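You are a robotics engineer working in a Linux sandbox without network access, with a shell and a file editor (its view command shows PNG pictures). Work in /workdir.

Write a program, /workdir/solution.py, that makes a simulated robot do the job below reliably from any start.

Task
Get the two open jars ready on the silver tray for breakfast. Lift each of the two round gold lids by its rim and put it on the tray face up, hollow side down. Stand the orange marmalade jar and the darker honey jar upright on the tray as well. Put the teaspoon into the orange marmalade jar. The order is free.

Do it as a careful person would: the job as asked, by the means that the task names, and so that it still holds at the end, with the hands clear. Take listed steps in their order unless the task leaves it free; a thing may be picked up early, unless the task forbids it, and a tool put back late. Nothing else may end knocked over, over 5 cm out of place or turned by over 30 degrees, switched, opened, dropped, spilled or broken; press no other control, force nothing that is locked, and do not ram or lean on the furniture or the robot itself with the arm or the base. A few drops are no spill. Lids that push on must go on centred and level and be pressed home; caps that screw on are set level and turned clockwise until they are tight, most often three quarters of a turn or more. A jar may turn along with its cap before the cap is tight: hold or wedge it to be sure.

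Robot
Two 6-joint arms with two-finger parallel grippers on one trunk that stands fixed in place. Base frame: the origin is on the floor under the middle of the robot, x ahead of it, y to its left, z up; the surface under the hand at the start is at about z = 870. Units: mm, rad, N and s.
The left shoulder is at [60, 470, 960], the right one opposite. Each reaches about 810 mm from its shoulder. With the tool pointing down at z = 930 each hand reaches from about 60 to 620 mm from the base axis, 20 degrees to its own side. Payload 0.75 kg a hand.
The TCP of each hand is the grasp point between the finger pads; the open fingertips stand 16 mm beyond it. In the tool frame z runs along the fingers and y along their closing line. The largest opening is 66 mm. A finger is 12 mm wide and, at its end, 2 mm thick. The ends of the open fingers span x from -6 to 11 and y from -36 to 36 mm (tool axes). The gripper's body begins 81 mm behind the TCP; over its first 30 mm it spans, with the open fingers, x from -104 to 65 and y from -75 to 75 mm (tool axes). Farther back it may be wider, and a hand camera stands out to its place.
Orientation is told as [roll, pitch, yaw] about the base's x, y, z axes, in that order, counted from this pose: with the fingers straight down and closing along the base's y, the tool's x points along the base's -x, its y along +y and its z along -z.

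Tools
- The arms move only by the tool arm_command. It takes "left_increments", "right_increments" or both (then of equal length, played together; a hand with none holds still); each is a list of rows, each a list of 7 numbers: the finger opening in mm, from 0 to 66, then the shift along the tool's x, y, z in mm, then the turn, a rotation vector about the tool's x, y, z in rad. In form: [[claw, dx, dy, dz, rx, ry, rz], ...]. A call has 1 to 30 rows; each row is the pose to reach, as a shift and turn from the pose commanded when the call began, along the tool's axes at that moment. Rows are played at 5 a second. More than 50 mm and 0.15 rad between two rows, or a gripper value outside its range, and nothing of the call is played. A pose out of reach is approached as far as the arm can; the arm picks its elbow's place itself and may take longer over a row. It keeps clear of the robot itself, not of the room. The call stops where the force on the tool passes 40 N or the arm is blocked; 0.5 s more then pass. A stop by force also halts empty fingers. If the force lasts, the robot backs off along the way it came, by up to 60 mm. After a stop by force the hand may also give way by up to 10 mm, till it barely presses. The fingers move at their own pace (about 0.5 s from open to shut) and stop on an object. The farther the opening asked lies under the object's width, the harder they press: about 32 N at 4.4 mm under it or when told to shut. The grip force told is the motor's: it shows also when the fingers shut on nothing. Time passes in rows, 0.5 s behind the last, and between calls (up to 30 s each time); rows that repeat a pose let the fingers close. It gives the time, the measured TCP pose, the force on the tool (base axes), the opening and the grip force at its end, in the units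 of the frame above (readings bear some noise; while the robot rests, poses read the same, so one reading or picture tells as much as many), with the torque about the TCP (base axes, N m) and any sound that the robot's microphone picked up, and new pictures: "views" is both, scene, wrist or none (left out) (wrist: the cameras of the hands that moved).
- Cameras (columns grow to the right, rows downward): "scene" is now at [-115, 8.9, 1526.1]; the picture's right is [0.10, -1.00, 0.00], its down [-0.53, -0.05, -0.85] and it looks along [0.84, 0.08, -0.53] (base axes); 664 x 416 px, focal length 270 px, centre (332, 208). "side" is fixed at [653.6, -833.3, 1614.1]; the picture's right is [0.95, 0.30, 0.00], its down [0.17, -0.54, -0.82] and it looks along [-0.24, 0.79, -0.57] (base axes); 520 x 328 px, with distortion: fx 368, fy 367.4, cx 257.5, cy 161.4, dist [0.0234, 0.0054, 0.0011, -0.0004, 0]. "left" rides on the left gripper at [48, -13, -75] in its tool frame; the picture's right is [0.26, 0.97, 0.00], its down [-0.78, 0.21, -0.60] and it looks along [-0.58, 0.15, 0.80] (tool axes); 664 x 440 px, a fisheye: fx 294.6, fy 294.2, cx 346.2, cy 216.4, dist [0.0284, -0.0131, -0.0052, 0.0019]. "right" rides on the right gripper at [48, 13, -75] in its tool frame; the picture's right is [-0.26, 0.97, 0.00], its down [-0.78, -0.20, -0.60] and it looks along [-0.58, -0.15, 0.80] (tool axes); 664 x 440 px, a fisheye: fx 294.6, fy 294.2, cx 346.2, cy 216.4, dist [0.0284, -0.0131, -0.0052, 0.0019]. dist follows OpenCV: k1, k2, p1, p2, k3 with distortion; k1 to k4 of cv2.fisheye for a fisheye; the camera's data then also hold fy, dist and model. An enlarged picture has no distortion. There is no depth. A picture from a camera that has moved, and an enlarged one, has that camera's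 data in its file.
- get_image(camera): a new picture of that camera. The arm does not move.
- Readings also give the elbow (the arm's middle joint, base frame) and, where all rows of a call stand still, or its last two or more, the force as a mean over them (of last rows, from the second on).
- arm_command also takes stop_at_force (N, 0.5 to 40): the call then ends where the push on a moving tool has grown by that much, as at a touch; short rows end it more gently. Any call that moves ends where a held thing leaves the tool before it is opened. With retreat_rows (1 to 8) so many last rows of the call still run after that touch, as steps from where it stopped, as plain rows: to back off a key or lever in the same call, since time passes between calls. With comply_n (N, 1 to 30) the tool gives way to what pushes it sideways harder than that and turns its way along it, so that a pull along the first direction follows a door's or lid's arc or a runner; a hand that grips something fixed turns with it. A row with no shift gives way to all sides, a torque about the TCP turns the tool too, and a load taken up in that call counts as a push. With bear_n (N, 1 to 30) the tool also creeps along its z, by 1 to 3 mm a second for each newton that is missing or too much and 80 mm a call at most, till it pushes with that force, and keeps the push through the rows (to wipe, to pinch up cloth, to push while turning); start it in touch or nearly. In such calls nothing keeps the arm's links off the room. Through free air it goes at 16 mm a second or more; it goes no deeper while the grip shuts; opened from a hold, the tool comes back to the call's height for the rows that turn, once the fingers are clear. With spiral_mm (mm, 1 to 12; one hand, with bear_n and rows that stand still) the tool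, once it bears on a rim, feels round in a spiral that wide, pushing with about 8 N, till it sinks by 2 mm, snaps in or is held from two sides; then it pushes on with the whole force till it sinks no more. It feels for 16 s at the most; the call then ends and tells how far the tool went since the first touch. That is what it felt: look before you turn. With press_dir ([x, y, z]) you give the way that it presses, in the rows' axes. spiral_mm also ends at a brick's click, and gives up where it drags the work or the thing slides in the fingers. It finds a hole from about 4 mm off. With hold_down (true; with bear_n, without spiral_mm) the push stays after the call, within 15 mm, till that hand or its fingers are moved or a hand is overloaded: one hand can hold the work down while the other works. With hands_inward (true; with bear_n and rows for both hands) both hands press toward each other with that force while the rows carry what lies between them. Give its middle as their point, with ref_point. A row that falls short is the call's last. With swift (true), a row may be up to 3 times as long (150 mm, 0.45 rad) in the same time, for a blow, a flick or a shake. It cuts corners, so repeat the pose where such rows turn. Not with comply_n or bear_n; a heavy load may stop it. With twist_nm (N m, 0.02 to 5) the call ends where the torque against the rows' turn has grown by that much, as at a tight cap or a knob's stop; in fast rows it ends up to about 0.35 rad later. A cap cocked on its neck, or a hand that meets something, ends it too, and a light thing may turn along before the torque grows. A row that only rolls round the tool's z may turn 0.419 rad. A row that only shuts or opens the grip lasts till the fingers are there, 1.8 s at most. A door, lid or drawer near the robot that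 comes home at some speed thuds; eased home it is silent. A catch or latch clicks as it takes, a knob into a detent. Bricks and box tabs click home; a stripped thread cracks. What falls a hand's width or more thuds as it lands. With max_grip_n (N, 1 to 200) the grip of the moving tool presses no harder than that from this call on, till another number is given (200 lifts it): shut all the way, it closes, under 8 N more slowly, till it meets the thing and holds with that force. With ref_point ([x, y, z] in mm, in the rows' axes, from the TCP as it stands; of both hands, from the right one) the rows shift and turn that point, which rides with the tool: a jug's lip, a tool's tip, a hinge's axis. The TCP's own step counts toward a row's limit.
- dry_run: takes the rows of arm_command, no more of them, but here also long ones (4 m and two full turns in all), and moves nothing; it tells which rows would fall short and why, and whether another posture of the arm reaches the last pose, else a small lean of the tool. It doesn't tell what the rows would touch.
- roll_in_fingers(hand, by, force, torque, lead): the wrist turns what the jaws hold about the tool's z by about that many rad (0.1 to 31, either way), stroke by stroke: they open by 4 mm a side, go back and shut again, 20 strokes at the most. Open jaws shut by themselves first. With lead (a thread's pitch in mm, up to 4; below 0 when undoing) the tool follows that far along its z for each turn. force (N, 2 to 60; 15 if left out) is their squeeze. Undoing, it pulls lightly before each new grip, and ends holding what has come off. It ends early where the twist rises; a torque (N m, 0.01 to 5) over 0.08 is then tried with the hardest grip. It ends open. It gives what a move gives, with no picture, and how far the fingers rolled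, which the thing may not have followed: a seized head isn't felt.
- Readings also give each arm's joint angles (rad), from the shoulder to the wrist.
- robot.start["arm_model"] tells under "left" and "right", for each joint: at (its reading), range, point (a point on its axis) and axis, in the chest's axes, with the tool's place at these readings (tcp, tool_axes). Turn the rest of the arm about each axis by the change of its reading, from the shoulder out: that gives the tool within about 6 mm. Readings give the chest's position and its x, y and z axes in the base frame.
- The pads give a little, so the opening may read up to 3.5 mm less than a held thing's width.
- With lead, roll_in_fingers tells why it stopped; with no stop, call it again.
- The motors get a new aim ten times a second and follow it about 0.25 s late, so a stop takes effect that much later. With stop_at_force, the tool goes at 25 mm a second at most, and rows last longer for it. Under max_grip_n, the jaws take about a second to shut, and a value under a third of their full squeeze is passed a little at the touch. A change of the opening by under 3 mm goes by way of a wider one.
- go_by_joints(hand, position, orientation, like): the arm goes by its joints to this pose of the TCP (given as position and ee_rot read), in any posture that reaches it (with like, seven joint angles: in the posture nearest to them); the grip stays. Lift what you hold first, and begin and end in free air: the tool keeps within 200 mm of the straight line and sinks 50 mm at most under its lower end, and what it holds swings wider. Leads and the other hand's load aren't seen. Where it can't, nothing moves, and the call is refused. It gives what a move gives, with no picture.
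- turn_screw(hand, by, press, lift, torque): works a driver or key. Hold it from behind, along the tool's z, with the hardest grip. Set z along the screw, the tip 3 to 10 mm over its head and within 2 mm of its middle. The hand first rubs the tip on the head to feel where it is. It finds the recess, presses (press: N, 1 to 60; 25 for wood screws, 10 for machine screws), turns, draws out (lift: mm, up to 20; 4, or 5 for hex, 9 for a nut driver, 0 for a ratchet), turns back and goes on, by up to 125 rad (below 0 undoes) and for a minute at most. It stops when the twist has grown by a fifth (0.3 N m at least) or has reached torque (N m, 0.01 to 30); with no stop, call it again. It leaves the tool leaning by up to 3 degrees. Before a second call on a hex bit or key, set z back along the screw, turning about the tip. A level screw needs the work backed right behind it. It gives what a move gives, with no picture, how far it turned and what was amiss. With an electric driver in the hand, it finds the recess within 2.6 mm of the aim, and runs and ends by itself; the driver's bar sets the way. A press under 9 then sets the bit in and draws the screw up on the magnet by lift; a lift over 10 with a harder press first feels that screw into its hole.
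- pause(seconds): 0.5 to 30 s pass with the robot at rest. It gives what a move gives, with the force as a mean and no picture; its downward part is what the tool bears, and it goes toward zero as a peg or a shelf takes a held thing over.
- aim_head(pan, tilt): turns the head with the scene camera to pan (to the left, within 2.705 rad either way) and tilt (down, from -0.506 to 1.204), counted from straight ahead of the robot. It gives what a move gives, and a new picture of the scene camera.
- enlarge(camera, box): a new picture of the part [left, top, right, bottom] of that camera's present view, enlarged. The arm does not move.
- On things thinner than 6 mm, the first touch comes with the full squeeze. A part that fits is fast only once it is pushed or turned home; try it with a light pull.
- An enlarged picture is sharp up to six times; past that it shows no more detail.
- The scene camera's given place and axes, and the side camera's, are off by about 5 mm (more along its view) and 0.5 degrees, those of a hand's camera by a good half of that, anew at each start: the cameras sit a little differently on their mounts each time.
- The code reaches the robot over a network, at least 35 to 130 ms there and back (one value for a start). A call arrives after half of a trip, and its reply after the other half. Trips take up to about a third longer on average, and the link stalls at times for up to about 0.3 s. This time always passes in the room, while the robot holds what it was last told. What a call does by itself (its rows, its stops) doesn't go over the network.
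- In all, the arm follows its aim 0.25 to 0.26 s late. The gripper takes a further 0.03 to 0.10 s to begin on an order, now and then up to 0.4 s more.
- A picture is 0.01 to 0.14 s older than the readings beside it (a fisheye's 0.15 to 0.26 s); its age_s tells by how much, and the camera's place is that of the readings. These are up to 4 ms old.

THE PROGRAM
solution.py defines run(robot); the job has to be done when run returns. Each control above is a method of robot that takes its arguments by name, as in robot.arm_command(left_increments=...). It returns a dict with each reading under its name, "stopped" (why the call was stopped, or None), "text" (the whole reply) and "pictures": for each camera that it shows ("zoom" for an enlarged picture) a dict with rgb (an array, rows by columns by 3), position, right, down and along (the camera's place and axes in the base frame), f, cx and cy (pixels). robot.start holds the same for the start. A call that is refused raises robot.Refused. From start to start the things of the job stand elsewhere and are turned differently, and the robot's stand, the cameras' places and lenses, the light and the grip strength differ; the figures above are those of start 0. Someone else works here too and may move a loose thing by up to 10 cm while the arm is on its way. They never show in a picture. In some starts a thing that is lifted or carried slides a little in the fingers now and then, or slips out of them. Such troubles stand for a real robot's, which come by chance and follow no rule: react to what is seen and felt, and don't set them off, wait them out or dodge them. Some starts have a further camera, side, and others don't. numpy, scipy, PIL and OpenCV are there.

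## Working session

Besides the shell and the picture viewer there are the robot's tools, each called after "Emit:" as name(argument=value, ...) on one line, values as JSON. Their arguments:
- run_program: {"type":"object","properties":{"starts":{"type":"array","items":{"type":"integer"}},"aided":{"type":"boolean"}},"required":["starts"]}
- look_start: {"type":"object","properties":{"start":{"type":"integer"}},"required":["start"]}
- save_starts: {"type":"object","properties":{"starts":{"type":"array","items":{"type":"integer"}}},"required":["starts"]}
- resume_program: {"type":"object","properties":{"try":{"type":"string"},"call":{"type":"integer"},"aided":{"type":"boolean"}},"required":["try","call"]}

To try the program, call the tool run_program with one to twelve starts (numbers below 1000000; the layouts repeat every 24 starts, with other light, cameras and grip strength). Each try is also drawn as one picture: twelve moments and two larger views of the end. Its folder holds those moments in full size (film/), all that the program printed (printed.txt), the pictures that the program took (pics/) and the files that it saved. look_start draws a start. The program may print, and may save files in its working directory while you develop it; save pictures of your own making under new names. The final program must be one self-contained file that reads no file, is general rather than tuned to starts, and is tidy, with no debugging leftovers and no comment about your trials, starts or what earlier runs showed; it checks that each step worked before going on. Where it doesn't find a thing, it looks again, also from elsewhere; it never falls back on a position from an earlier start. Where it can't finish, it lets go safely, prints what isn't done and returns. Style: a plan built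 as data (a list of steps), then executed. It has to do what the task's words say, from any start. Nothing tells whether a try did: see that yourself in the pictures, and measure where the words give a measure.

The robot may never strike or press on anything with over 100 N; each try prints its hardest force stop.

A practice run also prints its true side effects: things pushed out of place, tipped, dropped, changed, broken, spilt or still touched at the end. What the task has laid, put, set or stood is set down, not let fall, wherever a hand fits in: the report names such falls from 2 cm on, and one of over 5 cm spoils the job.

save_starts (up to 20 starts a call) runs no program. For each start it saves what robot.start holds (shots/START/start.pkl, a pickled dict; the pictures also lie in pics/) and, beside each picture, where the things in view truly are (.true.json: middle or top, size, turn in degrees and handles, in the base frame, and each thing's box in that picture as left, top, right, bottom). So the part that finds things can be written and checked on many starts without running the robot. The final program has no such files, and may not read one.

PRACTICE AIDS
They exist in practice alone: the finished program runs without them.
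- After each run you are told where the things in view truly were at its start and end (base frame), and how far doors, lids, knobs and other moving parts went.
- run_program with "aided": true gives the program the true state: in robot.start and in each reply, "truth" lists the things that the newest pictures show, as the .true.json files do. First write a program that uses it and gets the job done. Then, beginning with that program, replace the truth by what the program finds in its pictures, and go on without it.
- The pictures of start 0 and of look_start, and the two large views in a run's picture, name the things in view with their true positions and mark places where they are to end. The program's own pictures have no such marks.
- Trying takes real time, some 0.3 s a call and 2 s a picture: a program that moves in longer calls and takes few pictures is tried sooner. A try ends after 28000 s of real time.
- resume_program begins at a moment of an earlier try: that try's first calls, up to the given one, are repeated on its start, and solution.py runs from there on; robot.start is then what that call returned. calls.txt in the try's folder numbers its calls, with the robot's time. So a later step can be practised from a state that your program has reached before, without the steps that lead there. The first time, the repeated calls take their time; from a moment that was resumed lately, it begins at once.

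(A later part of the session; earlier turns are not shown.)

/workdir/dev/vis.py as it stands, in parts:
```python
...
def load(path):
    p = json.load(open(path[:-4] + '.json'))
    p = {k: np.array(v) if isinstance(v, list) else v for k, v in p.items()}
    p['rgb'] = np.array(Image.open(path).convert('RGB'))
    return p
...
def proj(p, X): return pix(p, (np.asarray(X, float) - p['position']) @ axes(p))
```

View /workdir/dev/m.png

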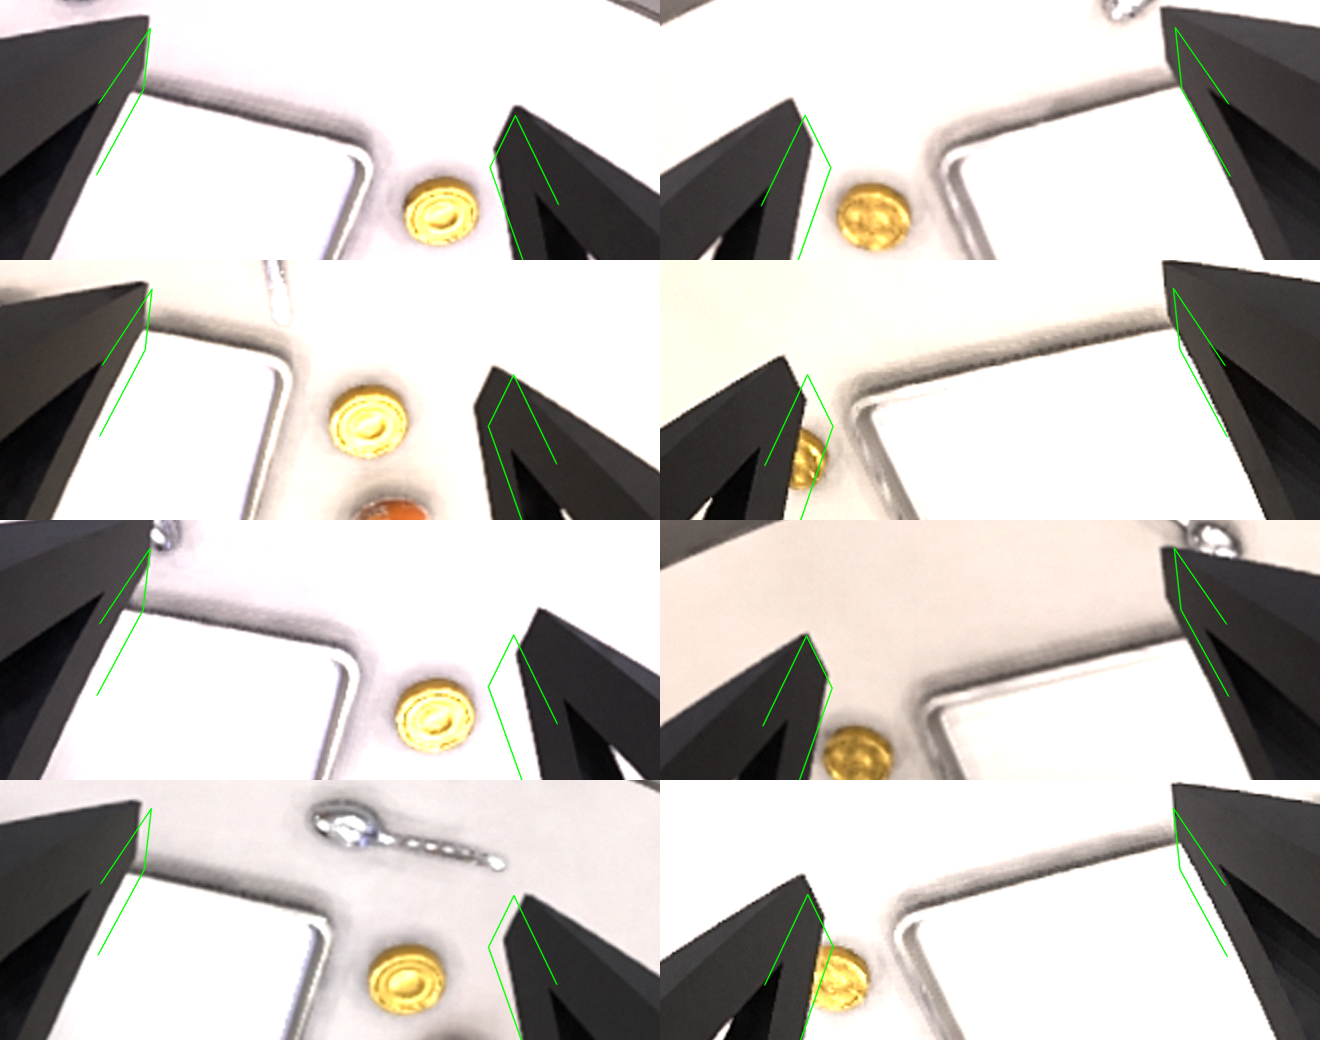

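```bash
cd /workdir; mkdir -p src; cat > src/a_head.py <<'E'
"""Breakfast tray: two lids and two open jars go onto the tray, the teaspoon into the marmalade.

The head camera surveys the counter, a plan (a list of steps) is made from what it shows, and
the steps are carried out one by one. Each grasp is steered by the hand's own camera. After
each step the counter is surveyed again, and the plan is made anew if anything is amiss.
Units are mm and rad, in the base frame unless the tool frame is named.
"""
import itertools
from dataclasses import dataclass, replace

import cv2
import numpy as np
from scipy import ndimage
from scipy.spatial.transform import Rotation

TABLE = 870.0
UP = np.array([0.0, 0.0, 1.0])
HANDS = ("left", "right")
OPEN = 66.0


class Trouble(Exception):
    """A step did not work out; the counter has to be looked at again."""


# ---------------------------------------------------------------- geometry

def unit(v):
    return v / np.maximum(np.linalg.norm(v, axis=-1, keepdims=True), 1e-9)


def wrap(angle):
    return (angle + np.pi) % (2 * np.pi) - np.pi


def turn(vector):
    return Rotation.from_rotvec(vector).as_matrix()


def turn_of(matrix):
    return Rotation.from_matrix(matrix).as_rotvec()


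def about_y(angle):
    c, s = np.cos(angle), np.sin(angle)
    return np.array([[c, 0, s], [0, 1, 0], [-s, 0, c]])


def about_z(angle):
    c, s = np.cos(angle), np.sin(angle)
    return np.array([[c, -s, 0], [s, c, 0], [0, 0, 1]])


def heading(vector):
    return np.arctan2(vector[1], vector[0])


def level(angle):
    """The horizontal unit vector with that heading."""
    return np.array([np.cos(angle), np.sin(angle), 0.0])


def apart(a, b):
    """Horizontal distance."""
    return np.hypot(a[..., 0] - b[..., 0], a[..., 1] - b[..., 1])


@dataclass(frozen=True, eq=False)
class Pose:
    at: np.ndarray
    axes: np.ndarray

    def place(self, points):
        """From this frame to the base frame."""
        return self.at + np.asarray(points, float) @ self.axes.T

    def local(self, points):
        """From the base frame to this frame."""
        return (np.asarray(points, float) - self.at) @ self.axes

    def times(self, inner):
        return Pose(self.place(inner.at), self.axes @ inner.axes)

    def holding(self, outer):
        """The other pose as seen from this frame."""
        return Pose(self.local(outer.at), self.axes.T @ outer.axes)

    def inverse(self):
        return Pose(-self.at @ self.axes, self.axes.T)

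    def shifted(self, by):
        return Pose(self.at + by, self.axes)

    def turned(self, vector, pivot):
        matrix = turn(vector)
        return Pose(pivot + matrix @ (self.at - pivot), matrix @ self.axes)

    def toward(self, other, part):
        rotation = turn(part * turn_of(other.axes @ self.axes.T))
        return Pose(self.at + part * (other.at - self.at), rotation @ self.axes)

    def gap(self, other):
        """Distance and angle to the other pose."""
        return np.linalg.norm(other.at - self.at), np.linalg.norm(turn_of(other.axes @ self.axes.T))


def upright(at, yaw=0.0):
    return Pose(np.array(at, float), about_z(yaw))


E
cat > src/b_arm.py <<'E'
# ---------------------------------------------------------------- arm kinematics

FINGERS_DOWN = np.diag([-1.0, 1.0, -1.0])
SHOULDER = {"left": np.array([60.0, 470.0, 960.0]), "right": np.array([60.0, -470.0, 960.0])}
UPPER_ARM, UPPER_BEND = np.hypot(300.0, 60.0), np.arctan2(60.0, 300.0)
FOREARM, HAND_LENGTH = 300.0, 200.0
JOINT_LOW = np.array([-3.054, -1.815, UPPER_BEND + 0.15, -3.054, -1.832, -3.054])
JOINT_HIGH = np.array([3.054, 1.221, 3.106, 3.054, 2.199, 3.054])
JOINT_SIGN = {"left": np.array([-1, 1, 1, -1, 1, -1]), "right": np.ones(6)}


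def tool_axes(yaw, pitch):
    """Fingers leaning by pitch from straight down toward the heading yaw, closing level."""
    return about_z(yaw) @ about_y(-pitch) @ FINGERS_DOWN


def skeleton(hand, joints):
    """Elbow, wrist and tool pose at these joint angles."""
    swing = about_z(joints[0])
    elbow = SHOULDER[hand] + UPPER_ARM * (swing @ about_y(joints[1] + UPPER_BEND))[:, 2]
    forearm = swing @ about_y(joints[1] + joints[2])
    wrist = elbow + FOREARM * forearm[:, 2]
    axes = forearm @ about_z(joints[3]) @ about_y(joints[4]) @ about_z(joints[5])
    return elbow, wrist, Pose(wrist + HAND_LENGTH * axes[:, 2], axes)


def joints_for(hand, pose):
    """Joint angles for a tool pose, elbow up and wrist unflipped; stretched out if it is too far."""
    wrist = pose.at - HAND_LENGTH * pose.axes[:, 2] - SHOULDER[hand]
    bend = np.arccos(np.clip((wrist @ wrist - UPPER_ARM ** 2 - FOREARM ** 2) / (2 * UPPER_ARM * FOREARM), -1, 1))
    lean = np.arctan2(np.hypot(wrist[0], wrist[1]), wrist[2])
    shoulder = lean - np.arctan2(FOREARM * np.sin(bend), UPPER_ARM + FOREARM * np.cos(bend)) - UPPER_BEND
    swing, elbow = heading(wrist), bend + UPPER_BEND
    rest = (about_z(swing) @ about_y(shoulder + elbow)).T @ pose.axes
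    roll, pitch = heading(rest[:, 2]), np.arccos(np.clip(rest[2, 2], -1, 1))
    spin = np.arctan2(rest[2, 1], -rest[2, 0])
    if abs(roll) > np.pi / 2:
        roll, pitch, spin = wrap(roll + np.pi), -pitch, wrap(spin + np.pi)
    return np.array([swing, shoulder, elbow, roll, pitch, spin])


def slack(joints):
    """How far the nearest joint is from the end of its range."""
    return min((joints - JOINT_LOW).min(), (JOINT_HIGH - joints).min())


def straight(start, goal, stride):
    """Poses along the straight way, starting and ending gently."""
    distance, angle = start.gap(goal)
    count = int(np.ceil(1.5 * max(distance / stride, angle / 0.1, 0.1)))
    parts = np.arange(1, count + 1) / count
    return [start.toward(goal, t * t * (3 - 2 * t)) for t in parts]


def swung(hand, start, goal, stride):
    """Poses along the way on which every joint turns evenly, starting and ending gently."""
    first, last = joints_for(hand, start), joints_for(hand, goal)
    span = max(np.abs(last - first).max(), start.gap(goal)[1])
    count = int(np.ceil(1.5 * max(start.gap(goal)[0] / stride, span / 0.1, 0.1)))
    parts = np.arange(1, count + 1) / count
    return [skeleton(hand, first + t * t * (3 - 2 * t) * (last - first))[2] for t in parts]


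class Arm:
    """Moves one hand by its readings and makes up for the friction in its soft joints."""

    FRICTION = np.array([0.003, 0.017, 0.011, 0.003, 0.006, 0.003])

    def __init__(self, robot, hand):
        self.robot, self.hand = robot, hand
        self.note(robot.start)
        self.aim = self.pose
        self.opening = OPEN
        self.way = np.zeros(6)
        self.lag = {1: -self.FRICTION, -1: self.FRICTION.copy()}

    def note(self, reply):
        hand = self.hand
        axes = Rotation.from_euler("xyz", reply[hand + "_ee_rot"]).as_matrix() @ FINGERS_DOWN
        self.pose = Pose(np.array(reply[hand + "_position"], float), axes)
        self.width = reply[hand + "_gripper_width"]
        self.force = np.array(reply[hand + "_contact_force"], float)
        self.joints = joints_for(hand, self.pose)

    def play(self, aims, **options):
        """Sends the aims as rows, as many calls as it takes."""
        dense, last = [], self.aim
        for aim in aims:
            distance, angle = last.gap(aim)
            count = int(max(distance / 48, angle / 0.145)) + 1
            dense += [last.toward(aim, (k + 1) / count) for k in range(count)]
            last = aim
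        for first in range(0, len(dense), 30):
            part = dense[first:first + 30]
            steps = [self.aim.holding(aim) for aim in part]
            rows = [[float(v) for v in (self.opening, *s.at, *turn_of(s.axes))] for s in steps]
            reply = self.robot.arm_command(**{self.hand + "_increments": rows}, **options)
            self.note(reply)
            self.aim = part[-1]
            if reply["stopped"]:
                self.aim, self.way = self.pose, np.zeros(6)
                raise Trouble(f"the {self.hand} arm was stopped: {reply['stopped']}")

    def follow(self, poses, learn=True):
        """Goes through the poses, each joint led by the lag that it showed when last turning that way."""
        start, earlier_way = self.joints, self.way
        reached, command, way = start, joints_for(self.hand, self.aim), self.way
        aims = []
        for pose in poses:
            wanted = joints_for(self.hand, pose)
            moves = np.abs(wanted - reached) > np.where(np.sign(wanted - reached) == way, 0.0004, 0.12 * self.FRICTION)
            way = np.where(moves, np.sign(wanted - reached), way)
            reached = np.where(moves, wanted, reached)
            command = np.where(moves, wanted - np.where(way > 0, self.lag[1], self.lag[-1]), command)
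            command = np.clip(command, JOINT_LOW - [0, 0, 0.1, 0, 0, 0], JOINT_HIGH)
            aims.append(skeleton(self.hand, command)[2])
        self.play(aims + aims[-1:])
        self.way = way
        if learn:
            seen = np.clip(self.joints - command, -0.08, 0.08)
            drift = seen - np.where(way > 0, self.lag[1], self.lag[-1])
            shared = (way == earlier_way) | (np.abs(reached - start) > 0.15)
            for side in (1, -1):
                self.lag[side] = self.lag[side] + drift * (reached != start) * ((way == side) | shared)
            middle = (self.lag[1] + self.lag[-1]) / 2
            half = np.clip((self.lag[-1] - self.lag[1]) / 2, 0.4 * self.FRICTION, 1.8 * self.FRICTION)
            middle = np.where(way > 0, self.lag[1] + half, np.where(way < 0, self.lag[-1] - half, middle))
            self.lag = {1: middle - half, -1: middle + half}

    def settle(self, goal, within):
        for _ in range(4):
            if self.pose.gap(goal)[0] <= within:
                break
            self.follow([goal])

    def go(self, goal, stride=25.0, within=3.0):
        self.follow(straight(self.pose, goal, stride))
        self.settle(goal, within)

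    def swing(self, goal, stride=40.0, within=5.0):
        self.follow(swung(self.hand, self.pose, goal, stride))
        self.settle(goal, within)

    def grip(self, opening, **options):
        self.opening = opening
        self.play([self.aim] * 4, **options)


E
cat > dev/collect.py <<'E'
import pickle
np.set_printoptions(precision=2, suppress=True, linewidth=200)
sys_path = '/workdir/dev'
import sys; sys.path.insert(0, sys_path)
import vis
DATA = []
def park(hand):
    s = 1 if hand == 'left' else -1
    return Pose(SHOULDER[hand] + 260 * level(s * 0.5) + 200 * UP, tool_axes(s * 0.5, 0.0))
def zoom(robot, p, X, rad):
    u, v = vis.proj(p, X); h = p['f'] * rad / np.linalg.norm(np.array(X) - p['position'])
    H, W = p['rgb'].shape[:2]
    return robot.enlarge(camera='scene', box=[int(max(0, u - h)), int(max(0, v - h*.63)), int(min(W, u + h)), int(min(H, v + h*.63))])
def run(robot):
    arms = {h: Arm(robot, h) for h in HANDS}
    def rec(tag, a, r, goal=None):
        DATA.append(dict(tag=tag, hand=a.hand if a else None, pose=(a.pose.at, a.pose.axes) if a else None, width=a.width if a else None, pics=r['pictures'], truth=r.get('truth'), joints=a.joints if a else None))
        if a: print(tag, a.hand, 'err', a.pose.at - goal.at, np.degrees(turn_of(a.pose.axes @ goal.axes.T)), 'q', a.joints, 'half', (a.lag[-1]-a.lag[1])*500, 'mid', (a.lag[-1]+a.lag[1])*500)
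    for a in arms.values(): a.swing(park(a.hand))
    tray = [t for t in robot.start['truth'] if t['name'] == 'baking tray'][0]['centre']
    r = robot.aim_head(pan=float(np.arctan2(tray[1], tray[0] + 100)), tilt=0.8)
    rec('survey', None, r)
    T = [t for t in r['truth'] if 'size' in t]
    for t in T:
        rec('zoom ' + t['name'], None, zoom(robot, r['pictures']['scene'], t['centre'], 300 if 'tray' in t['name'] else 130))
    def fresh(t, r):
        c = [u for u in r['truth'] if u['name'] == t['name']]
        c = [u for u in c if np.linalg.norm(np.array(u['centre']) - t['centre']) < 150]
        return c[0] if c else t
    for t in T:
        if 'tray' in t['name']: continue
        c = np.array(t['centre'], float)
        hand = 'left' if c[1] > 0 else 'right'
        a = arms[hand]
        def target(t):
            c = np.array(t['centre'], float); yaw = heading(c - SHOULDER[hand])
            if t['name'] == 'lid':
                R = tool_axes(yaw, np.radians(25)); g = Pose(c + 2.5 * UP - 11 * R[:, 2], R)
                return [g.shifted(-R[:, 2] * d) for d in (130, 80, 35, 18)]
            if 'jar' in t['name']:
                c[2] = t['foot_top_z'][1] - 7
                for pitch in range(30, 66, 5):
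                    R = tool_axes(yaw, np.radians(pitch)); g = Pose(c - 6 * R[:, 2], R)
                    if slack(joints_for(hand, g)) > 0.2: break
                u = level(yaw)
                return [g.shifted(-u * d + UP * h) for d, h in ((130, 110), (110, 60), (55, 30), (35, 18))]
            yaw = np.radians(t['yaw']); c = c - 52 * level(yaw); c[2] = 872
            R = tool_axes(yaw + np.pi, -np.radians(10)); g = Pose(c - 16 * R[:, 2], R)
            q = joints_for(hand, g)
            if abs(q[5]) > 2.95:
                g = g.turned(UP * (q[5] - np.sign(q[5]) * 2.95), c)
            return [g.shifted(UP * d + level(yaw) * e) for d, e in ((150, 60), (110, 70), (45, 20), (18, 0))]
        G = target(t)
        if min(slack(joints_for(hand, g)) for g in G[1:]) < 0.0: print('skip', t['name'], [joints_for(hand, g) for g in G]); continue
        high = Pose(np.r_[G[0].at[:2], max(1060, G[0].at[2])], G[0].axes)
        while slack(joints_for(hand, high)) < 0.02: high = high.shifted(-10 * level(heading(high.at - SHOULDER[hand])))
        a.swing(high)
        for k in (1, 2, 3):
            g = target(t)[k]
            a.go(g, within=1.5)
            r = robot.get_image(camera=hand); rec(t['name'] + str(k), a, r, g)
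            t = fresh(t, r)
        a.go(high); a.swing(park(hand))
    pickle.dump(DATA, open('data.pkl', 'wb'))
E
cat src/a_head.py src/b_arm.py dev/collect.py > solution.py
```

```text
(no output)
```

Emit:
run_program(starts=[1,2], aided=true)

```text
start 1: the program ran to its end; ended at 136 s after 85 calls; force stops 0; side effects: none; picture: runs/006_start1/film.png
truly, at the start (base frame, mm): lid middle [470.0, 274.0, 877.0], turned -180.0 degrees; baking tray middle [560.0, 14.0, 879.0], turned -90.0 degrees; lid middle [470.0, -246.0, 877.0], turned -180.0 degrees; honey jar middle [619.0, -357.0, 918.0], turned 115.0 degrees; orange marmalade jar middle [709.0, 302.0, 921.0], turned -144.0 degrees; teaspoon middle [325.0, 20.0, 877.0], turned -54.0 degrees
truly, at the end (base frame, mm): lid middle [470.0, 274.0, 877.0], turned -180.0 degrees; baking tray middle [560.0, 14.0, 879.0], turned -90.0 degrees; lid middle [470.0, -246.0, 877.0], turned -180.0 degrees; honey jar middle [619.0, -357.0, 918.0], turned 115.0 degrees; orange marmalade jar middle [709.0, 302.0, 921.0], turned -144.0 degrees; teaspoon middle [325.0, 20.0, 877.0], turned -54.0 degrees; hob power key middle [399.0, -775.0, 874.0], slid to -0.0 (shut 0.0, open 2.0); hob minus key middle [399.0, -815.0, 874.0], slid to -0.0 (shut 0.0, open 2.0); hob plus key middle [399.0, -855.0, 874.0], slid to -0.0 (shut 0.0, open 2.0); hob one zone key middle [399.0, -915.0, 874.0], slid to -0.0 (shut 0.0, open 2.0)
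truly, parts that move: hob power key slides from 0 (shut) to 2 (open) mm: -0 at the start, -0 to -0 on the way, -0 at the end; hob minus key slides from 0 (shut) to 2 (open) mm: -0 at the start, -0 to -0 on the way, -0 at the end; island upper wide drawer slides from 0 (shut) to 430 (open) mm: 0 at the start, 0 to 0 on the way, 0 at the end; hob plus key slides from 0 (shut) to 2 (open) mm: -0 at the start, -0 to -0 on the way, -0 at the end; hob one zone key slides from 0 (shut) to 2 (open) mm: -0 at the start, -0 to -0 on the way, -0 at the end
2   6.33   1.87 -18.3   -3.45  14.44]
lid3 left err [-0.04  0.01  0.72] [0.06 0.12 0.05] q [-0.45  0.15  1.98  0.    0.58 -0.  ] half [ 1.43 15.2   4.4   2.24  5.86  1.2 ] mid [  1.8    6.05   0.13 -17.4    2.25  12.62]
lid1 right err [-0.75  1.14  0.33] [ 0.1  -0.18  0.34] q [ 0.5   0.02  1.94  0.    0.74 -0.  ] half [ 2.   16.49  7.06  2.31  2.4   3.6 ] mid [ -8.41   2.82   2.83  20.21  -2.45 -14.43]
lid2 right err [-0.14  1.32  0.31] [ 0.38 -0.16  0.29] q [ 0.5   0.14  1.94  0.01  0.62 -0.01] half [ 2.   16.17  8.13  1.2   5.78  4.86] mid [ -3.02   4.37   3.62  22.45   2.59 -20.88]
lid3 right err [ 1.26 -0.12  0.72] [-0.13  0.02 -0.16] q [ 0.5   0.19  1.93 -0.    0.59  0.01] half [ 2.   17.27  4.4   2.39  8.37  3.63] mid [-3.21  6.62 -0.26 16.1  -1.64 -9.81]
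honey jar1 right err [ 0.16  0.79 -0.6 ] [ 0.12 -0.12 -0.08] q [ 0.2   0.01  1.77 -0.    0.83  0.  ] half [ 2.81 15.81  5.68  3.26  2.4   2.63] mid [-10.94   8.25   3.76  29.71  -3.   -19.28]
honey jar2 right err [ 1.25 -0.41 -0.1 ] [-0.32 -0.15  0.17] q [ 0.2   0.21  1.6  -0.01  0.8  -0.  ] half [ 2.81 15.81  5.68  3.26  2.4   3.37] mid [-11.11  10.54   4.24  24.36   1.41 -20.27]
honey jar3 right err [-0.55  0.03 -1.3 ] [ 0.13  0.35 -0.31] q [0.2  0.29 1.54 0.   0.8  0.01] half [ 2.81 15.81  5.68  3.11  2.4   1.2 ] mid [-11.11  12.57   3.76  24.51   5.44 -16.01]
orange marmalade jar1 left err [-0.61 -0.42 -0.4 ] [-0.19  0.26  0.5 ] q [-0.25  0.35  1.28  0.    0.99 -0.01] half [ 1.2  19.03  8.3   1.2   4.26  1.2 ] mid [  5.87  16.79   0.21 -16.77   6.05   4.45]
orange marmalade jar2 left err [-0.85 -0.63  0.7 ] [-0.01 -0.02  0.13] q [-0.26  0.57  1.02  0.    1.03 -0.01] half [ 2.13 19.03  8.3   2.36  4.53  3.75] mid [  4.94  13.47   3.66 -15.61   5.78   1.9 ]
orange marmalade jar3 left err [ 0.39 -0.62 -0.5 ] [ 0.14 -0.06 -0.01] q [-0.26  0.67  0.89  0.    1.06 -0.  ] half [ 2.13 19.03  8.3   2.36  4.53  3.75] mid [  3.19  15.8    1.32 -12.14   5.4    0.15]
teaspoon1 left err [-0.81 -0.38 -1.06] [-0.11  0.27  0.54] q [-1.05  0.53  1.02  0.03  1.42  2.96] half [ 1.8  19.76  7.5   2.76  2.4   1.2 ] mid [ 0.86 12.79 -2.36 -0.58  5.23  2.86]
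teaspoon2 left err [ 0.18 -0.23 -0.66] [ 0.01 -0.14 -0.08] q [-1.06  0.38  1.49  0.04  1.1   2.95] half [ 2.   19.31  8.02  2.76  3.92  1.27] mid [ 1.05  7.97  0.38 -0.95  0.72  1.31]
teaspoon3 left err [-0.96 -0.71  0.54] [-0.51 -0.06 -0.04] q [-1.06  0.34  1.64  0.03  0.98  2.94] half [ 2.   19.    9.83  1.2   7.98  3.18] mid [ 2.82  7.67  5.14 -1.51 -5.24  3.93]

start 2: the program ran to its end; ended at 134 s after 93 calls; force stops 0; side effects: none; picture: runs/006_start2/film.png
truly, at the start (base frame, mm): lid middle [470.0, 164.0, 877.0], turned 180.0 degrees; baking tray middle [596.0, -141.0, 879.0], turned -3.0 degrees; lid middle [470.0, -356.0, 877.0], turned 180.0 degrees; honey jar middle [666.0, -478.0, 918.0], turned -40.0 degrees; orange marmalade jar middle [724.0, 230.0, 921.0], turned -118.0 degrees; teaspoon middle [316.0, 86.0, 877.0], turned 72.0 degrees
truly, at the end (base frame, mm): lid middle [470.0, 164.0, 877.0], turned 180.0 degrees; baking tray middle [596.0, -141.0, 879.0], turned -3.0 degrees; lid middle [470.0, -356.0, 877.0], turned 180.0 degrees; honey jar middle [666.0, -478.0, 918.0], turned -40.0 degrees; orange marmalade jar middle [724.0, 230.0, 921.0], turned -118.0 degrees; teaspoon middle [316.0, 86.0, 877.0], turned 72.0 degrees
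truly, parts that move: hob power key slides from 0 (shut) to 2 (open) mm: -0 at the start, -0 to -0 on the way, -0 at the end; island upper wide drawer slides from 0 (shut) to 430 (open) mm: 0 at the start, 0 to 0 on the way, 0 at the end
.08  6.07  3.26  3.36  5.4 ] mid [-3.64 15.09 -1.01 10.25  4.59 -7.47]
lid3 left err [ 1.32 -0.13 -0.58] [0.01 0.02 0.01] q [-0.64  0.32  1.74 -0.    0.65  0.  ] half [ 3.56 17.08  6.07  1.2   3.36  5.4 ] mid [-2.83 16.59 -1.5  14.36  6.57 -7.11]
lid1 right err [ 0.25 -1.1  -0.07] [ 0.16 -0.18 -0.36] q [ 0.27 -0.11  2.1   0.    0.71  0.  ] half [ 3.17 14.75 11.    1.37  3.38  1.2 ] mid [ -5.22   4.68   5.47  21.43   4.09 -14.82]
lid2 right err [ 1.33 -0.29 -0.59] [ 0.51 -0.08 -0.71] q [0.27 0.02 2.1  0.01 0.58 0.01] half [ 1.36 16.35  4.63  2.99  2.4   1.2 ] mid [  0.39   7.94  -1.41  26.19   4.06 -12.57]
lid3 right err [0.11 1.08 0.82] [ 0.13 -0.06  0.32] q [ 0.27  0.07  2.1   0.01  0.54 -0.01] half [ 2.5  16.15  6.36  4.86  2.77  1.2 ] mid [ -0.64   9.56   1.42  25.09  -0.69 -20.32]
honey jar1 right err [-0.31  1.01 -0.1 ] [ 0.34 -0.2  -0.02] q [-0.01  0.12  1.62  0.01  0.87 -0.  ] half [ 1.2  12.02  7.34  1.2   3.82  1.2 ] mid [ -6.36   3.7   12.12  22.5   -3.95 -12.68]
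honey jar2 right err [-0.11 -0.07 -0.6 ] [ 0.15  0.38 -0.07] q [-0.01  0.33  1.43  0.    0.86 -0.  ] half [ 1.2  12.02  7.34  2.55  2.4   1.2 ] mid [ -6.36   7.19   6.6   23.84   3.25 -12.56]
honey jar3 right err [-0.1 -0.1  0.6] [-0.1  -0.02 -0.1 ] q [-0.01  0.4   1.35 -0.    0.86  0.  ] half [ 1.36 16.19  4.74  3.05  2.87  1.71] mid [-6.2  23.57 -0.21 19.38  7.9  -7.7 ]
orange marmalade jar1 left err [ 1.28 -2.1   0.5 ] [ 0.05 -0.13 -0.57] q [-0.35  0.38  1.3  -0.01  0.76  0.01] half [ 2.89 18.99  5.99  2.    5.1   1.2 ] mid [-2.49 15.46 -6.74  5.32  7.41 -1.43]
orange marmalade jar2 left err [ 0.65 -0.61 -0.3 ] [-0.16 -0.18 -0.43] q [-0.35  0.6   1.03 -0.01  0.8   0.01] half [ 1.77 19.62  5.99  1.2   3.15  1.2 ] mid [ 1.96 17.2  -1.23 -1.52  7.01  3.15]
orange marmalade jar3 left err [-0.26 -0.61  0.2 ] [ 0.17 -0.05  0.14] q [-0.35  0.7   0.9   0.01  0.84 -0.01] half [ 3.1  22.44  5.99  4.96  9.71  4.66] mid [-1.86 14.29 15.11  9.7   1.26 -7.13]
teaspoon1 left err [0.8  0.22 0.94] [ 0.23 -0.31  0.07] q [-1.02  0.41  1.21  0.14  1.63  0.87] half [ 3.59 15.74  4.4   1.2   2.51  2.27] mid [-3.02 24.89  2.63 13.02  2.68 -4.75]
teaspoon2 left err [-0.15 -1.22 -0.26] [-0.07  0.08 -0.16] q [-1.09  0.57  1.17  0.12  1.52  0.78] half [ 3.53 15.74  7.09  1.96  3.43  1.2 ] mid [-3.08 23.95 -4.31 11.26  4.77 -5.09]
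teaspoon3 left err [-0.27 -0.1   0.14] [-0.19  0.06 -0.12] q [-1.12  0.64  1.14  0.12  1.49  0.75] half [ 3.53 15.74  8.86  1.2   3.43  2.36] mid [-2.8  21.44 -2.53  9.91  0.88 -3.92]
```

```bash
cd /workdir; sed -i "s/^import pickle$/import pickle\n_log = open('log.txt', 'w')\n_print = print\ndef print(*a): _print(*a, file=_log, flush=True)/" dev/collect.py; cat src/a_head.py src/b_arm.py dev/collect.py > solution.py; df -h /workdir | tail -1; du -sh runs
```

```text
/dev/vda        252G  1.7G   80G   2% /
109M	runs
```

Emit:
run_program(starts=[4,6,12,20,39,47], aided=true)

```text
start 4: the program ran to its end; ended at 128 s after 94 calls; force stops 0; side effects: none; picture: runs/007_start4/film.png
truly, at the start (base frame, mm): lid middle [470.0, 200.0, 877.0], turned -180.0 degrees; baking tray middle [560.0, -60.0, 879.0], turned -90.0 degrees; lid middle [470.0, -320.0, 877.0], turned -180.0 degrees; honey jar middle [639.0, -460.0, 918.0], turned 69.0 degrees; orange marmalade jar middle [579.0, 256.0, 921.0], turned -62.0 degrees; teaspoon middle [340.0, 93.0, 877.0], turned -159.0 degrees
truly, at the end (base frame, mm): lid middle [470.0, 200.0, 877.0], turned -180.0 degrees; baking tray middle [560.0, -60.0, 879.0], turned -90.0 degrees; lid middle [470.0, -320.0, 877.0], turned -180.0 degrees; honey jar middle [639.0, -460.0, 918.0], turned 69.0 degrees; orange marmalade jar middle [579.0, 256.0, 921.0], turned -62.0 degrees; teaspoon middle [340.0, 93.0, 877.0], turned -159.0 degrees; hob power key middle [399.0, -925.0, 874.0], slid to -0.0 (shut 0.0, open 2.0)
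truly, parts that move: hob power key slides from 0 (shut) to 2 (open) mm: -0 at the start, -0 to -0 on the way, -0 at the end; island upper wide drawer slides from 0 (shut) to 430 (open) mm: 0 at the start, 0 to 0 on the way, 0 at the end

start 6: the program ran to its end; ended at 130 s after 96 calls; force stops 0; side effects: none; picture: runs/007_start6/film.png
truly, at the start (base frame, mm): lid middle [470.0, 142.0, 877.0], turned 180.0 degrees; baking tray middle [584.0, -129.0, 879.0], turned 91.0 degrees; lid middle [470.0, -378.0, 877.0], turned 180.0 degrees; honey jar middle [557.0, -466.0, 918.0], turned 18.0 degrees; orange marmalade jar middle [615.0, 244.0, 921.0], turned 155.0 degrees; teaspoon middle [340.0, 38.0, 877.0], turned 170.0 degrees
truly, at the end (base frame, mm): lid middle [470.0, 142.0, 877.0], turned 180.0 degrees; baking tray middle [584.0, -129.0, 879.0], turned 91.0 degrees; lid middle [470.0, -378.0, 877.0], turned 180.0 degrees; honey jar middle [557.0, -466.0, 918.0], turned 18.0 degrees; orange marmalade jar middle [615.0, 244.0, 921.0], turned 155.0 degrees; teaspoon middle [340.0, 38.0, 877.0], turned 170.0 degrees
truly, parts that move: island upper wide drawer slides from 0 (shut) to 430 (open) mm: 0 at the start, 0 to 0 on the way, 0 at the end

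start 12: the program ran to its end; ended at 134 s after 89 calls; force stops 0; side effects: none; picture: runs/007_start12/film.png
truly, at the start (base frame, mm): lid middle [470.0, -118.0, 877.0], turned -180.0 degrees; baking tray middle [594.0, -372.0, 879.0], turned -1.0 degrees; lid middle [470.0, -638.0, 877.0], turned -180.0 degrees; honey jar middle [704.0, -616.0, 918.0], turned 159.0 degrees; orange marmalade jar middle [695.0, -158.0, 921.0], turned 154.0 degrees; teaspoon middle [286.0, -182.0, 877.0], turned 91.0 degrees
truly, at the end (base frame, mm): lid middle [470.0, -118.0, 877.0], turned -180.0 degrees; baking tray middle [594.0, -372.0, 879.0], turned -1.0 degrees; lid middle [470.0, -638.0, 877.0], turned -180.0 degrees; honey jar middle [704.0, -616.0, 918.0], turned 159.0 degrees; orange marmalade jar middle [695.0, -158.0, 921.0], turned 154.0 degrees; teaspoon middle [286.0, -182.0, 877.0], turned 91.0 degrees
truly, parts that move: island upper wide drawer slides from 0 (shut) to 430 (open) mm: 0 at the start, 0 to 0 on the way, 0 at the end

start 20: the program ran to its end; ended at 126 s after 86 calls; force stops 0; side effects: none; picture: runs/007_start20/film.png
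truly, at the start (base frame, mm): lid middle [470.0, 402.0, 877.0], turned -180.0 degrees; baking tray middle [543.0, 131.0, 879.0], turned 3.0 degrees; lid middle [470.0, -118.0, 877.0], turned -180.0 degrees; honey jar middle [555.0, -164.0, 918.0], turned -79.0 degrees; orange marmalade jar middle [661.0, 397.0, 921.0], turned 60.0 degrees; teaspoon middle [345.0, 365.0, 877.0], turned 63.0 degrees
truly, at the end (base frame, mm): lid middle [470.0, 402.0, 877.0], turned -180.0 degrees; baking tray middle [543.0, 131.0, 879.0], turned 3.0 degrees; lid middle [470.0, -118.0, 877.0], turned -180.0 degrees; honey jar middle [555.0, -164.0, 918.0], turned -79.0 degrees; orange marmalade jar middle [661.0, 397.0, 921.0], turned 60.0 degrees; teaspoon middle [345.0, 365.0, 877.0], turned 63.0 degrees; hob power key middle [399.0, -875.0, 874.0], slid to -0.0 (shut 0.0, open 2.0); hob minus key middle [399.0, -915.0, 874.0], slid to -0.0 (shut 0.0, open 2.0)
truly, parts that move: hob power key slides from 0 (shut) to 2 (open) mm: -0 at the start, -0 to -0 on the way, -0 at the end; hob minus key slides from 0 (shut) to 2 (open) mm: -0 at the start, -0 to -0 on the way, -0 at the end; island upper wide drawer slides from 0 (shut) to 430 (open) mm: 0 at the start, 0 to 0 on the way, 0 at the end

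start 39: the program ran to its end; ended at 121 s after 83 calls; force stops 0; side effects: none; picture: runs/007_start39/film.png
truly, at the start (base frame, mm): lid middle [470.0, 477.0, 877.0], turned -180.0 degrees; baking tray middle [560.0, 217.0, 879.0], turned -90.0 degrees; lid middle [470.0, -43.0, 877.0], turned -180.0 degrees; honey jar middle [601.0, -125.0, 918.0], turned -55.0 degrees; orange marmalade jar middle [689.0, 482.0, 921.0], turned -39.0 degrees; teaspoon middle [339.0, 337.0, 877.0], turned 58.0 degrees
truly, at the end (base frame, mm): lid middle [470.0, 477.0, 877.0], turned -180.0 degrees; baking tray middle [560.0, 217.0, 879.0], turned -90.0 degrees; lid middle [470.0, -43.0, 877.0], turned -180.0 degrees; honey jar middle [601.0, -125.0, 918.0], turned -55.0 degrees; orange marmalade jar middle [689.0, 482.0, 921.0], turned -39.0 degrees; teaspoon middle [339.0, 337.0, 877.0], turned 58.0 degrees; hob power key middle [399.0, -875.0, 874.0], slid to -0.0 (shut 0.0, open 2.0); hob minus key middle [399.0, -915.0, 874.0], slid to -0.0 (shut 0.0, open 2.0)
truly, parts that move: hob power key slides from 0 (shut) to 2 (open) mm: -0 at the start, -0 to -0 on the way, -0 at the end; hob minus key slides from 0 (shut) to 2 (open) mm: -0 at the start, -0 to -0 on the way, -0 at the end; island upper wide drawer slides from 0 (shut) to 430 (open) mm: 0 at the start, 0 to 0 on the way, 0 at the end

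start 47: the program ran to its end; ended at 116 s after 83 calls; force stops 0; side effects: none; picture: runs/007_start47/film.png
truly, at the start (base frame, mm): lid middle [470.0, 149.0, 877.0], turned -180.0 degrees; baking tray middle [586.0, -125.0, 879.0], turned 3.0 degrees; lid middle [470.0, -371.0, 877.0], turned -180.0 degrees; honey jar middle [667.0, -487.0, 918.0], turned -66.0 degrees; orange marmalade jar middle [706.0, 170.0, 921.0], turned 79.0 degrees; teaspoon middle [338.0, 113.0, 877.0], turned -152.0 degrees
truly, at the end (base frame, mm): lid middle [470.0, 149.0, 877.0], turned -180.0 degrees; baking tray middle [586.0, -125.0, 879.0], turned 3.0 degrees; lid middle [470.0, -371.0, 877.0], turned -180.0 degrees; honey jar middle [667.0, -487.0, 918.0], turned -66.0 degrees; orange marmalade jar middle [706.0, 170.0, 921.0], turned 79.0 degrees; teaspoon middle [338.0, 113.0, 877.0], turned -152.0 degrees; hob power key middle [399.0, -875.0, 874.0], slid to -0.0 (shut 0.0, open 2.0); hob minus key middle [399.0, -915.0, 874.0], slid to -0.0 (shut 0.0, open 2.0)
truly, parts that move: hob power key slides from 0 (shut) to 2 (open) mm: -0 at the start, -0 to -0 on the way, -0 at the end; hob minus key slides from 0 (shut) to 2 (open) mm: -0 at the start, -0 to -0 on the way, -0 at the end; island upper wide drawer slides from 0 (shut) to 430 (open) mm: 0 at the start, 0 to 0 on the way, 0 at the end
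```

```bash
cd /workdir; cat > src/c_view.py <<'E'
# ---------------------------------------------------------------- pictures

class View:
    """A picture together with the camera that took it."""

    def __init__(self, picture, pose=None):
        self.rgb = picture["rgb"].astype(np.float32)
        self.size = np.array(self.rgb.shape[1::-1])
        self.focal = np.array([picture["f"], picture.get("fy", picture["f"])])
        self.middle = np.array([picture["cx"], picture["cy"]])
        self.model, self.dist = picture.get("model"), picture.get("dist")
        axes = np.stack([picture["right"], picture["down"], picture["along"]], axis=1)
        self.pose = pose or Pose(np.array(picture["position"], float), Rotation.from_matrix(axes).as_matrix())
        self.usable = np.ones(self.rgb.shape[:2], np.float32)
        if self.model == "fisheye":
            self.usable = cv2.erode((self.rgb.max(axis=2) > 8).astype(np.float32), np.ones((5, 5)))

    def pixels(self, points):
        seen = self.pose.local(points)
        off = np.maximum(np.hypot(seen[..., 0], seen[..., 1]), 1e-9)
        angle = np.minimum(np.arctan2(off, seen[..., 2]), 1.45)
        if self.model == "fisheye":
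            radius = angle * np.polyval([*self.dist[::-1], 1.0], angle ** 2)
        else:
            radius = np.tan(angle)
            if self.model == "radial":
                radius = radius * np.polyval([*self.dist[1::-1], 1.0], np.minimum(radius, 1.5) ** 2)
        return self.middle + self.focal * seen[..., :2] * (radius / off)[..., None]

    def scale(self, point):
        """Pixels per mm at that point."""
        return self.focal[0] / np.linalg.norm(point - self.pose.at)

    def shows(self, point, margin=0):
        pixel = self.pixels(point)
        return bool(np.all(pixel >= margin) and np.all(pixel < self.size - margin))


def sample(image, pixels):
    """Values at pixels (rows x columns x 2); zero outside the picture."""
    return cv2.remap(image, pixels.astype(np.float32), None, cv2.INTER_LINEAR)


def blurred(image, sigma):
    return cv2.GaussianBlur(image, (0, 0), sigma)


def slopes(image):
    return cv2.Sobel(image, cv2.CV_32F, 1, 0, scale=0.125), cv2.Sobel(image, cv2.CV_32F, 0, 1, scale=0.125)


def disc(radius):
    return cv2.getStructuringElement(cv2.MORPH_ELLIPSE, (2 * int(radius) + 1,) * 2)


def ramp(values, low, high):
    return np.clip((values - low) / (high - low), 0, 1).astype(np.float32)


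def in_picture(view, points, outward):
    """Pixels of outline points and the outline's normals there."""
    pixels = view.pixels(points)
    return pixels, unit(view.pixels(points + 0.2 * outward) - pixels)


def seek(view, mask, outline, pose, shifts, blur):
    """Of the shifted poses, the one whose outline lies best on the mask's edge, with its score."""
    points, outward = outline(pose, view.pose.at)
    normals = in_picture(view, points, outward)[1]
    slope_x, slope_y = (s * view.usable for s in slopes(blurred(mask, blur)))
    pixels = view.pixels(points + shifts[:, None])
    fall = -(sample(slope_x, pixels) * normals[:, 0] + sample(slope_y, pixels) * normals[:, 1])
    scores = fall.mean(axis=1) * blur * 2.5
    return pose.shifted(shifts[scores.argmax()]), scores.max()


@dataclass
class Fit:
    pose: Pose
    support: float      # the part of the visible outline that lies on an edge
    visible: float      # the part of the outline that the picture shows


def fit(view, mask, outline, start, expected, pivot, spread, reach=6.0, swell=0.0):
    """Moves a rigid outline from start onto the mask's edge.

    spread holds the standard deviations of its shift and its turn about pivot from the expected
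    pose; reach and swell (by how much the mask is wider than the thing) are in pixels.
    """
    pose, spread = start, np.maximum(np.asarray(spread, float), 1e-5)
    for width in (reach / 2, reach / 3, reach / 5, 0.9, 0.7):
        width = max(width, 0.7)
        points, outward = outline(pose, view.pose.at)
        pixels, normals = in_picture(view, points, outward)
        motions = [np.broadcast_to(axis, points.shape) for axis in np.eye(3)]
        motions += [np.cross(axis, points - pivot) for axis in np.eye(3)]
        jacobian = np.stack([((view.pixels(points + 1e-3 * m) - pixels) * normals).sum(1) * 1e3 for m in motions], 1)
        offsets = np.arange(-np.ceil(3.5 * width), np.ceil(3.5 * width) + 0.1, 0.5)
        probes = pixels[:, None] + (offsets + swell)[:, None] * normals[:, None]
        usable = sample(view.usable, probes).min(axis=1) > 0.99
        fall = np.maximum(-np.gradient(sample(mask, probes), axis=1), 0) * usable[:, None]
        rotation = turn_of(pose.axes @ expected.axes.T)
        so_far = np.r_[pose.at - expected.turned(rotation, pivot).at, rotation]
        step, weight = np.zeros(6), np.zeros(len(points))
        for _ in range(6):
            near = fall * np.exp(-0.5 * ((offsets - (jacobian @ step)[:, None]) / width) ** 2)
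            total = near.sum(axis=1) + 1e-6
            wanted, weight = near @ offsets / total, total / (total + 0.3)
            weighted = jacobian.T * weight * (30 / len(points) / width ** 2)
            step = np.linalg.solve(weighted @ jacobian + np.diag(spread ** -2), weighted @ wanted - so_far / spread ** 2)
        pose = pose.turned(step[3:], pivot).shifted(step[:3])
    return Fit(pose, float((weight > 0.35).sum() / max(usable.sum(), 1)), float(usable.mean()))


def grid(*spans):
    """All shifts on a grid; each span is (direction, half length, step)."""
    lines = [np.outer(np.arange(-np.floor(half / step), np.floor(half / step) + 1) * step, way) for way, half, step in spans]
    return np.array([sum(parts) for parts in itertools.product(*lines)])


def curve_outline(points, tangents, eye):
    """Outline of a curve that runs anticlockwise round a thing as seen from eye."""
    return points, unit(np.cross(tangents, eye - points))


E
cat > dev/fingfit.py <<'E'
import sys,pickle; sys.path.insert(0,'dev')
exec(open('src/a_head.py').read()+open('src/b_arm.py').read()+open('src/c_view.py').read())
from PIL import Image
from scipy.optimize import least_squares
np.set_printoptions(precision=2,suppress=True,linewidth=200)
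def poly(m,w,sg):
    xa,xb,zb,cx,cy,dx,dy=m
    P=np.array([[xa+cx,w/2+cy,0],[xa,w/2,16],[xb,w/2,zb],[xb+dx,w/2+dy,-10]])*[1,sg,1]
    return P
def mk(m,w):
    def outline(pose,eye):
        pts=[];tg=[]
        for sg in (-1,1):
            P=poly(m,w,sg)
            for a,b in zip(P,P[1:]):
                t=np.linspace(0.15,0.85,10)[:,None]; pts.append(a+t*(b-a)); tg.append(np.tile((b-a)*sg,(10,1)))
        return curve_outline(pose.place(np.vstack(pts)),np.vstack(tg)@pose.axes.T,eye)
    return outline
class R0: pass
V=[]
for s in range(40):
    d=pickle.load(open(f'shots/{s}/start.pkl','rb')); r=R0(); r.start=d
    for h in HANDS:
        a=Arm(r,h); v=View(d['pictures'][h]); v.pose=a.pose.holding(v.pose); V.append((s,h,v))
for h in HANDS:
    at=np.mean([v.pose.at for s,hh,v in V if hh==h],0); print(h,at)
def dark(v):
    g=v.rgb.mean(2); t=np.percentile(g[60:200,220:460],75)
    return ramp(-g/t,-0.95,-0.2)
I=upright([0,0,0])
m=np.array([7,-4,16,8,8,0,0.])
for it in range(3):
    obs=[];out=[]
    for s,h,v in V:
        F=dark(v); o=mk(m,66)
        p,sc=seek(v,F,o,I,grid(([1,0,0],10,1),([0,1,0],10,1),([0,0,1],9,3)),2)
        f=fit(v,F,o,p,I,v.pose.at,[4,4,4,.006,.006,.006],5)
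        out.append((s,h,f,sc))
        if f.support<0.6: continue
        uv,n=in_picture(v,*o(f.pose,v.pose.at)); k=np.arange(-5,5.1,.25)
        g=np.maximum(-np.gradient(sample(F,uv[:,None]+k[:,None]*n[:,None]),axis=1),0)**2
        e=uv+n*((g@k)/(g.sum(1)+1e-9))[:,None]
        obs.append((v,f.pose,e,n,g.sum(1)>0.02))
    def res(x):
        o=mk(x[:7],66); r=[]
        for i,(v,p,e,n,ok) in enumerate(obs):
            y=x[7+6*i:13+6*i]; q=I.turned(y[3:]*.006,v.pose.at).shifted(y[:3]*3)
            r.append((((v.pixels(o(q,v.pose.at)[0])-e)*n).sum(1))*ok*2); r.append(y)
        return np.concatenate(r)
    from scipy.sparse import lil_matrix
    S=lil_matrix((66*len(obs),7+6*len(obs))); S[:,:7]=1
    for i in range(len(obs)): S[66*i:66*i+66,7+6*i:13+6*i]=1
    x0=np.r_[m,np.concatenate([np.r_[p.at/3,0,0,0] for v,p,e,n,ok in obs])]
    r=least_squares(res,x0,jac_sparsity=S,loss='soft_l1',max_nfev=25); m=r.x[:7]
    Y=r.x[7:].reshape(-1,6); print(len(obs),m,'rms',np.median(np.abs(r.fun))/2,Y.mean(0),Y.std(0))
print([(s,h,round(f.support,2)) for s,h,f,sc in out if f.support<.9])
E
python3 dev/fingfit.py
```

```text
left [ 48.18 -12.83 -74.72]
right [ 48.23  12.66 -73.89]
77 [ 8.27 -2.39 15.72  2.79  9.31 -6.79  1.97] rms 0.09850340641217481 [ 0.06 -0.12  0.21  0.15  0.01  0.16] [0.89 0.66 0.93 0.44 0.24 0.58]
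77 [ 8.35 -2.04 16.08  3.08  7.02 -8.5   2.18] rms 0.09772088143176735 [ 0.05 -0.11  0.18  0.2   0.    0.17] [0.87 0.65 0.93 0.51 0.27 0.65]
77 [ 8.32 -2.01 16.09  3.    7.65 -8.55  2.14] rms 0.09696792040664944 [ 0.05 -0.1   0.18  0.22  0.    0.19] [0.88 0.64 0.93 0.54 0.28 0.66]
[(0, 'right', 0.5), (8, 'right', 0.73), (14, 'right', 0.83), (16, 'right', 0.78), (18, 'right', 0.87), (19, 'right', 0.78), (22, 'right', 0.55), (24, 'right', 0.5), (32, 'right', 0.83), (38, 'right', 0.88)]
```

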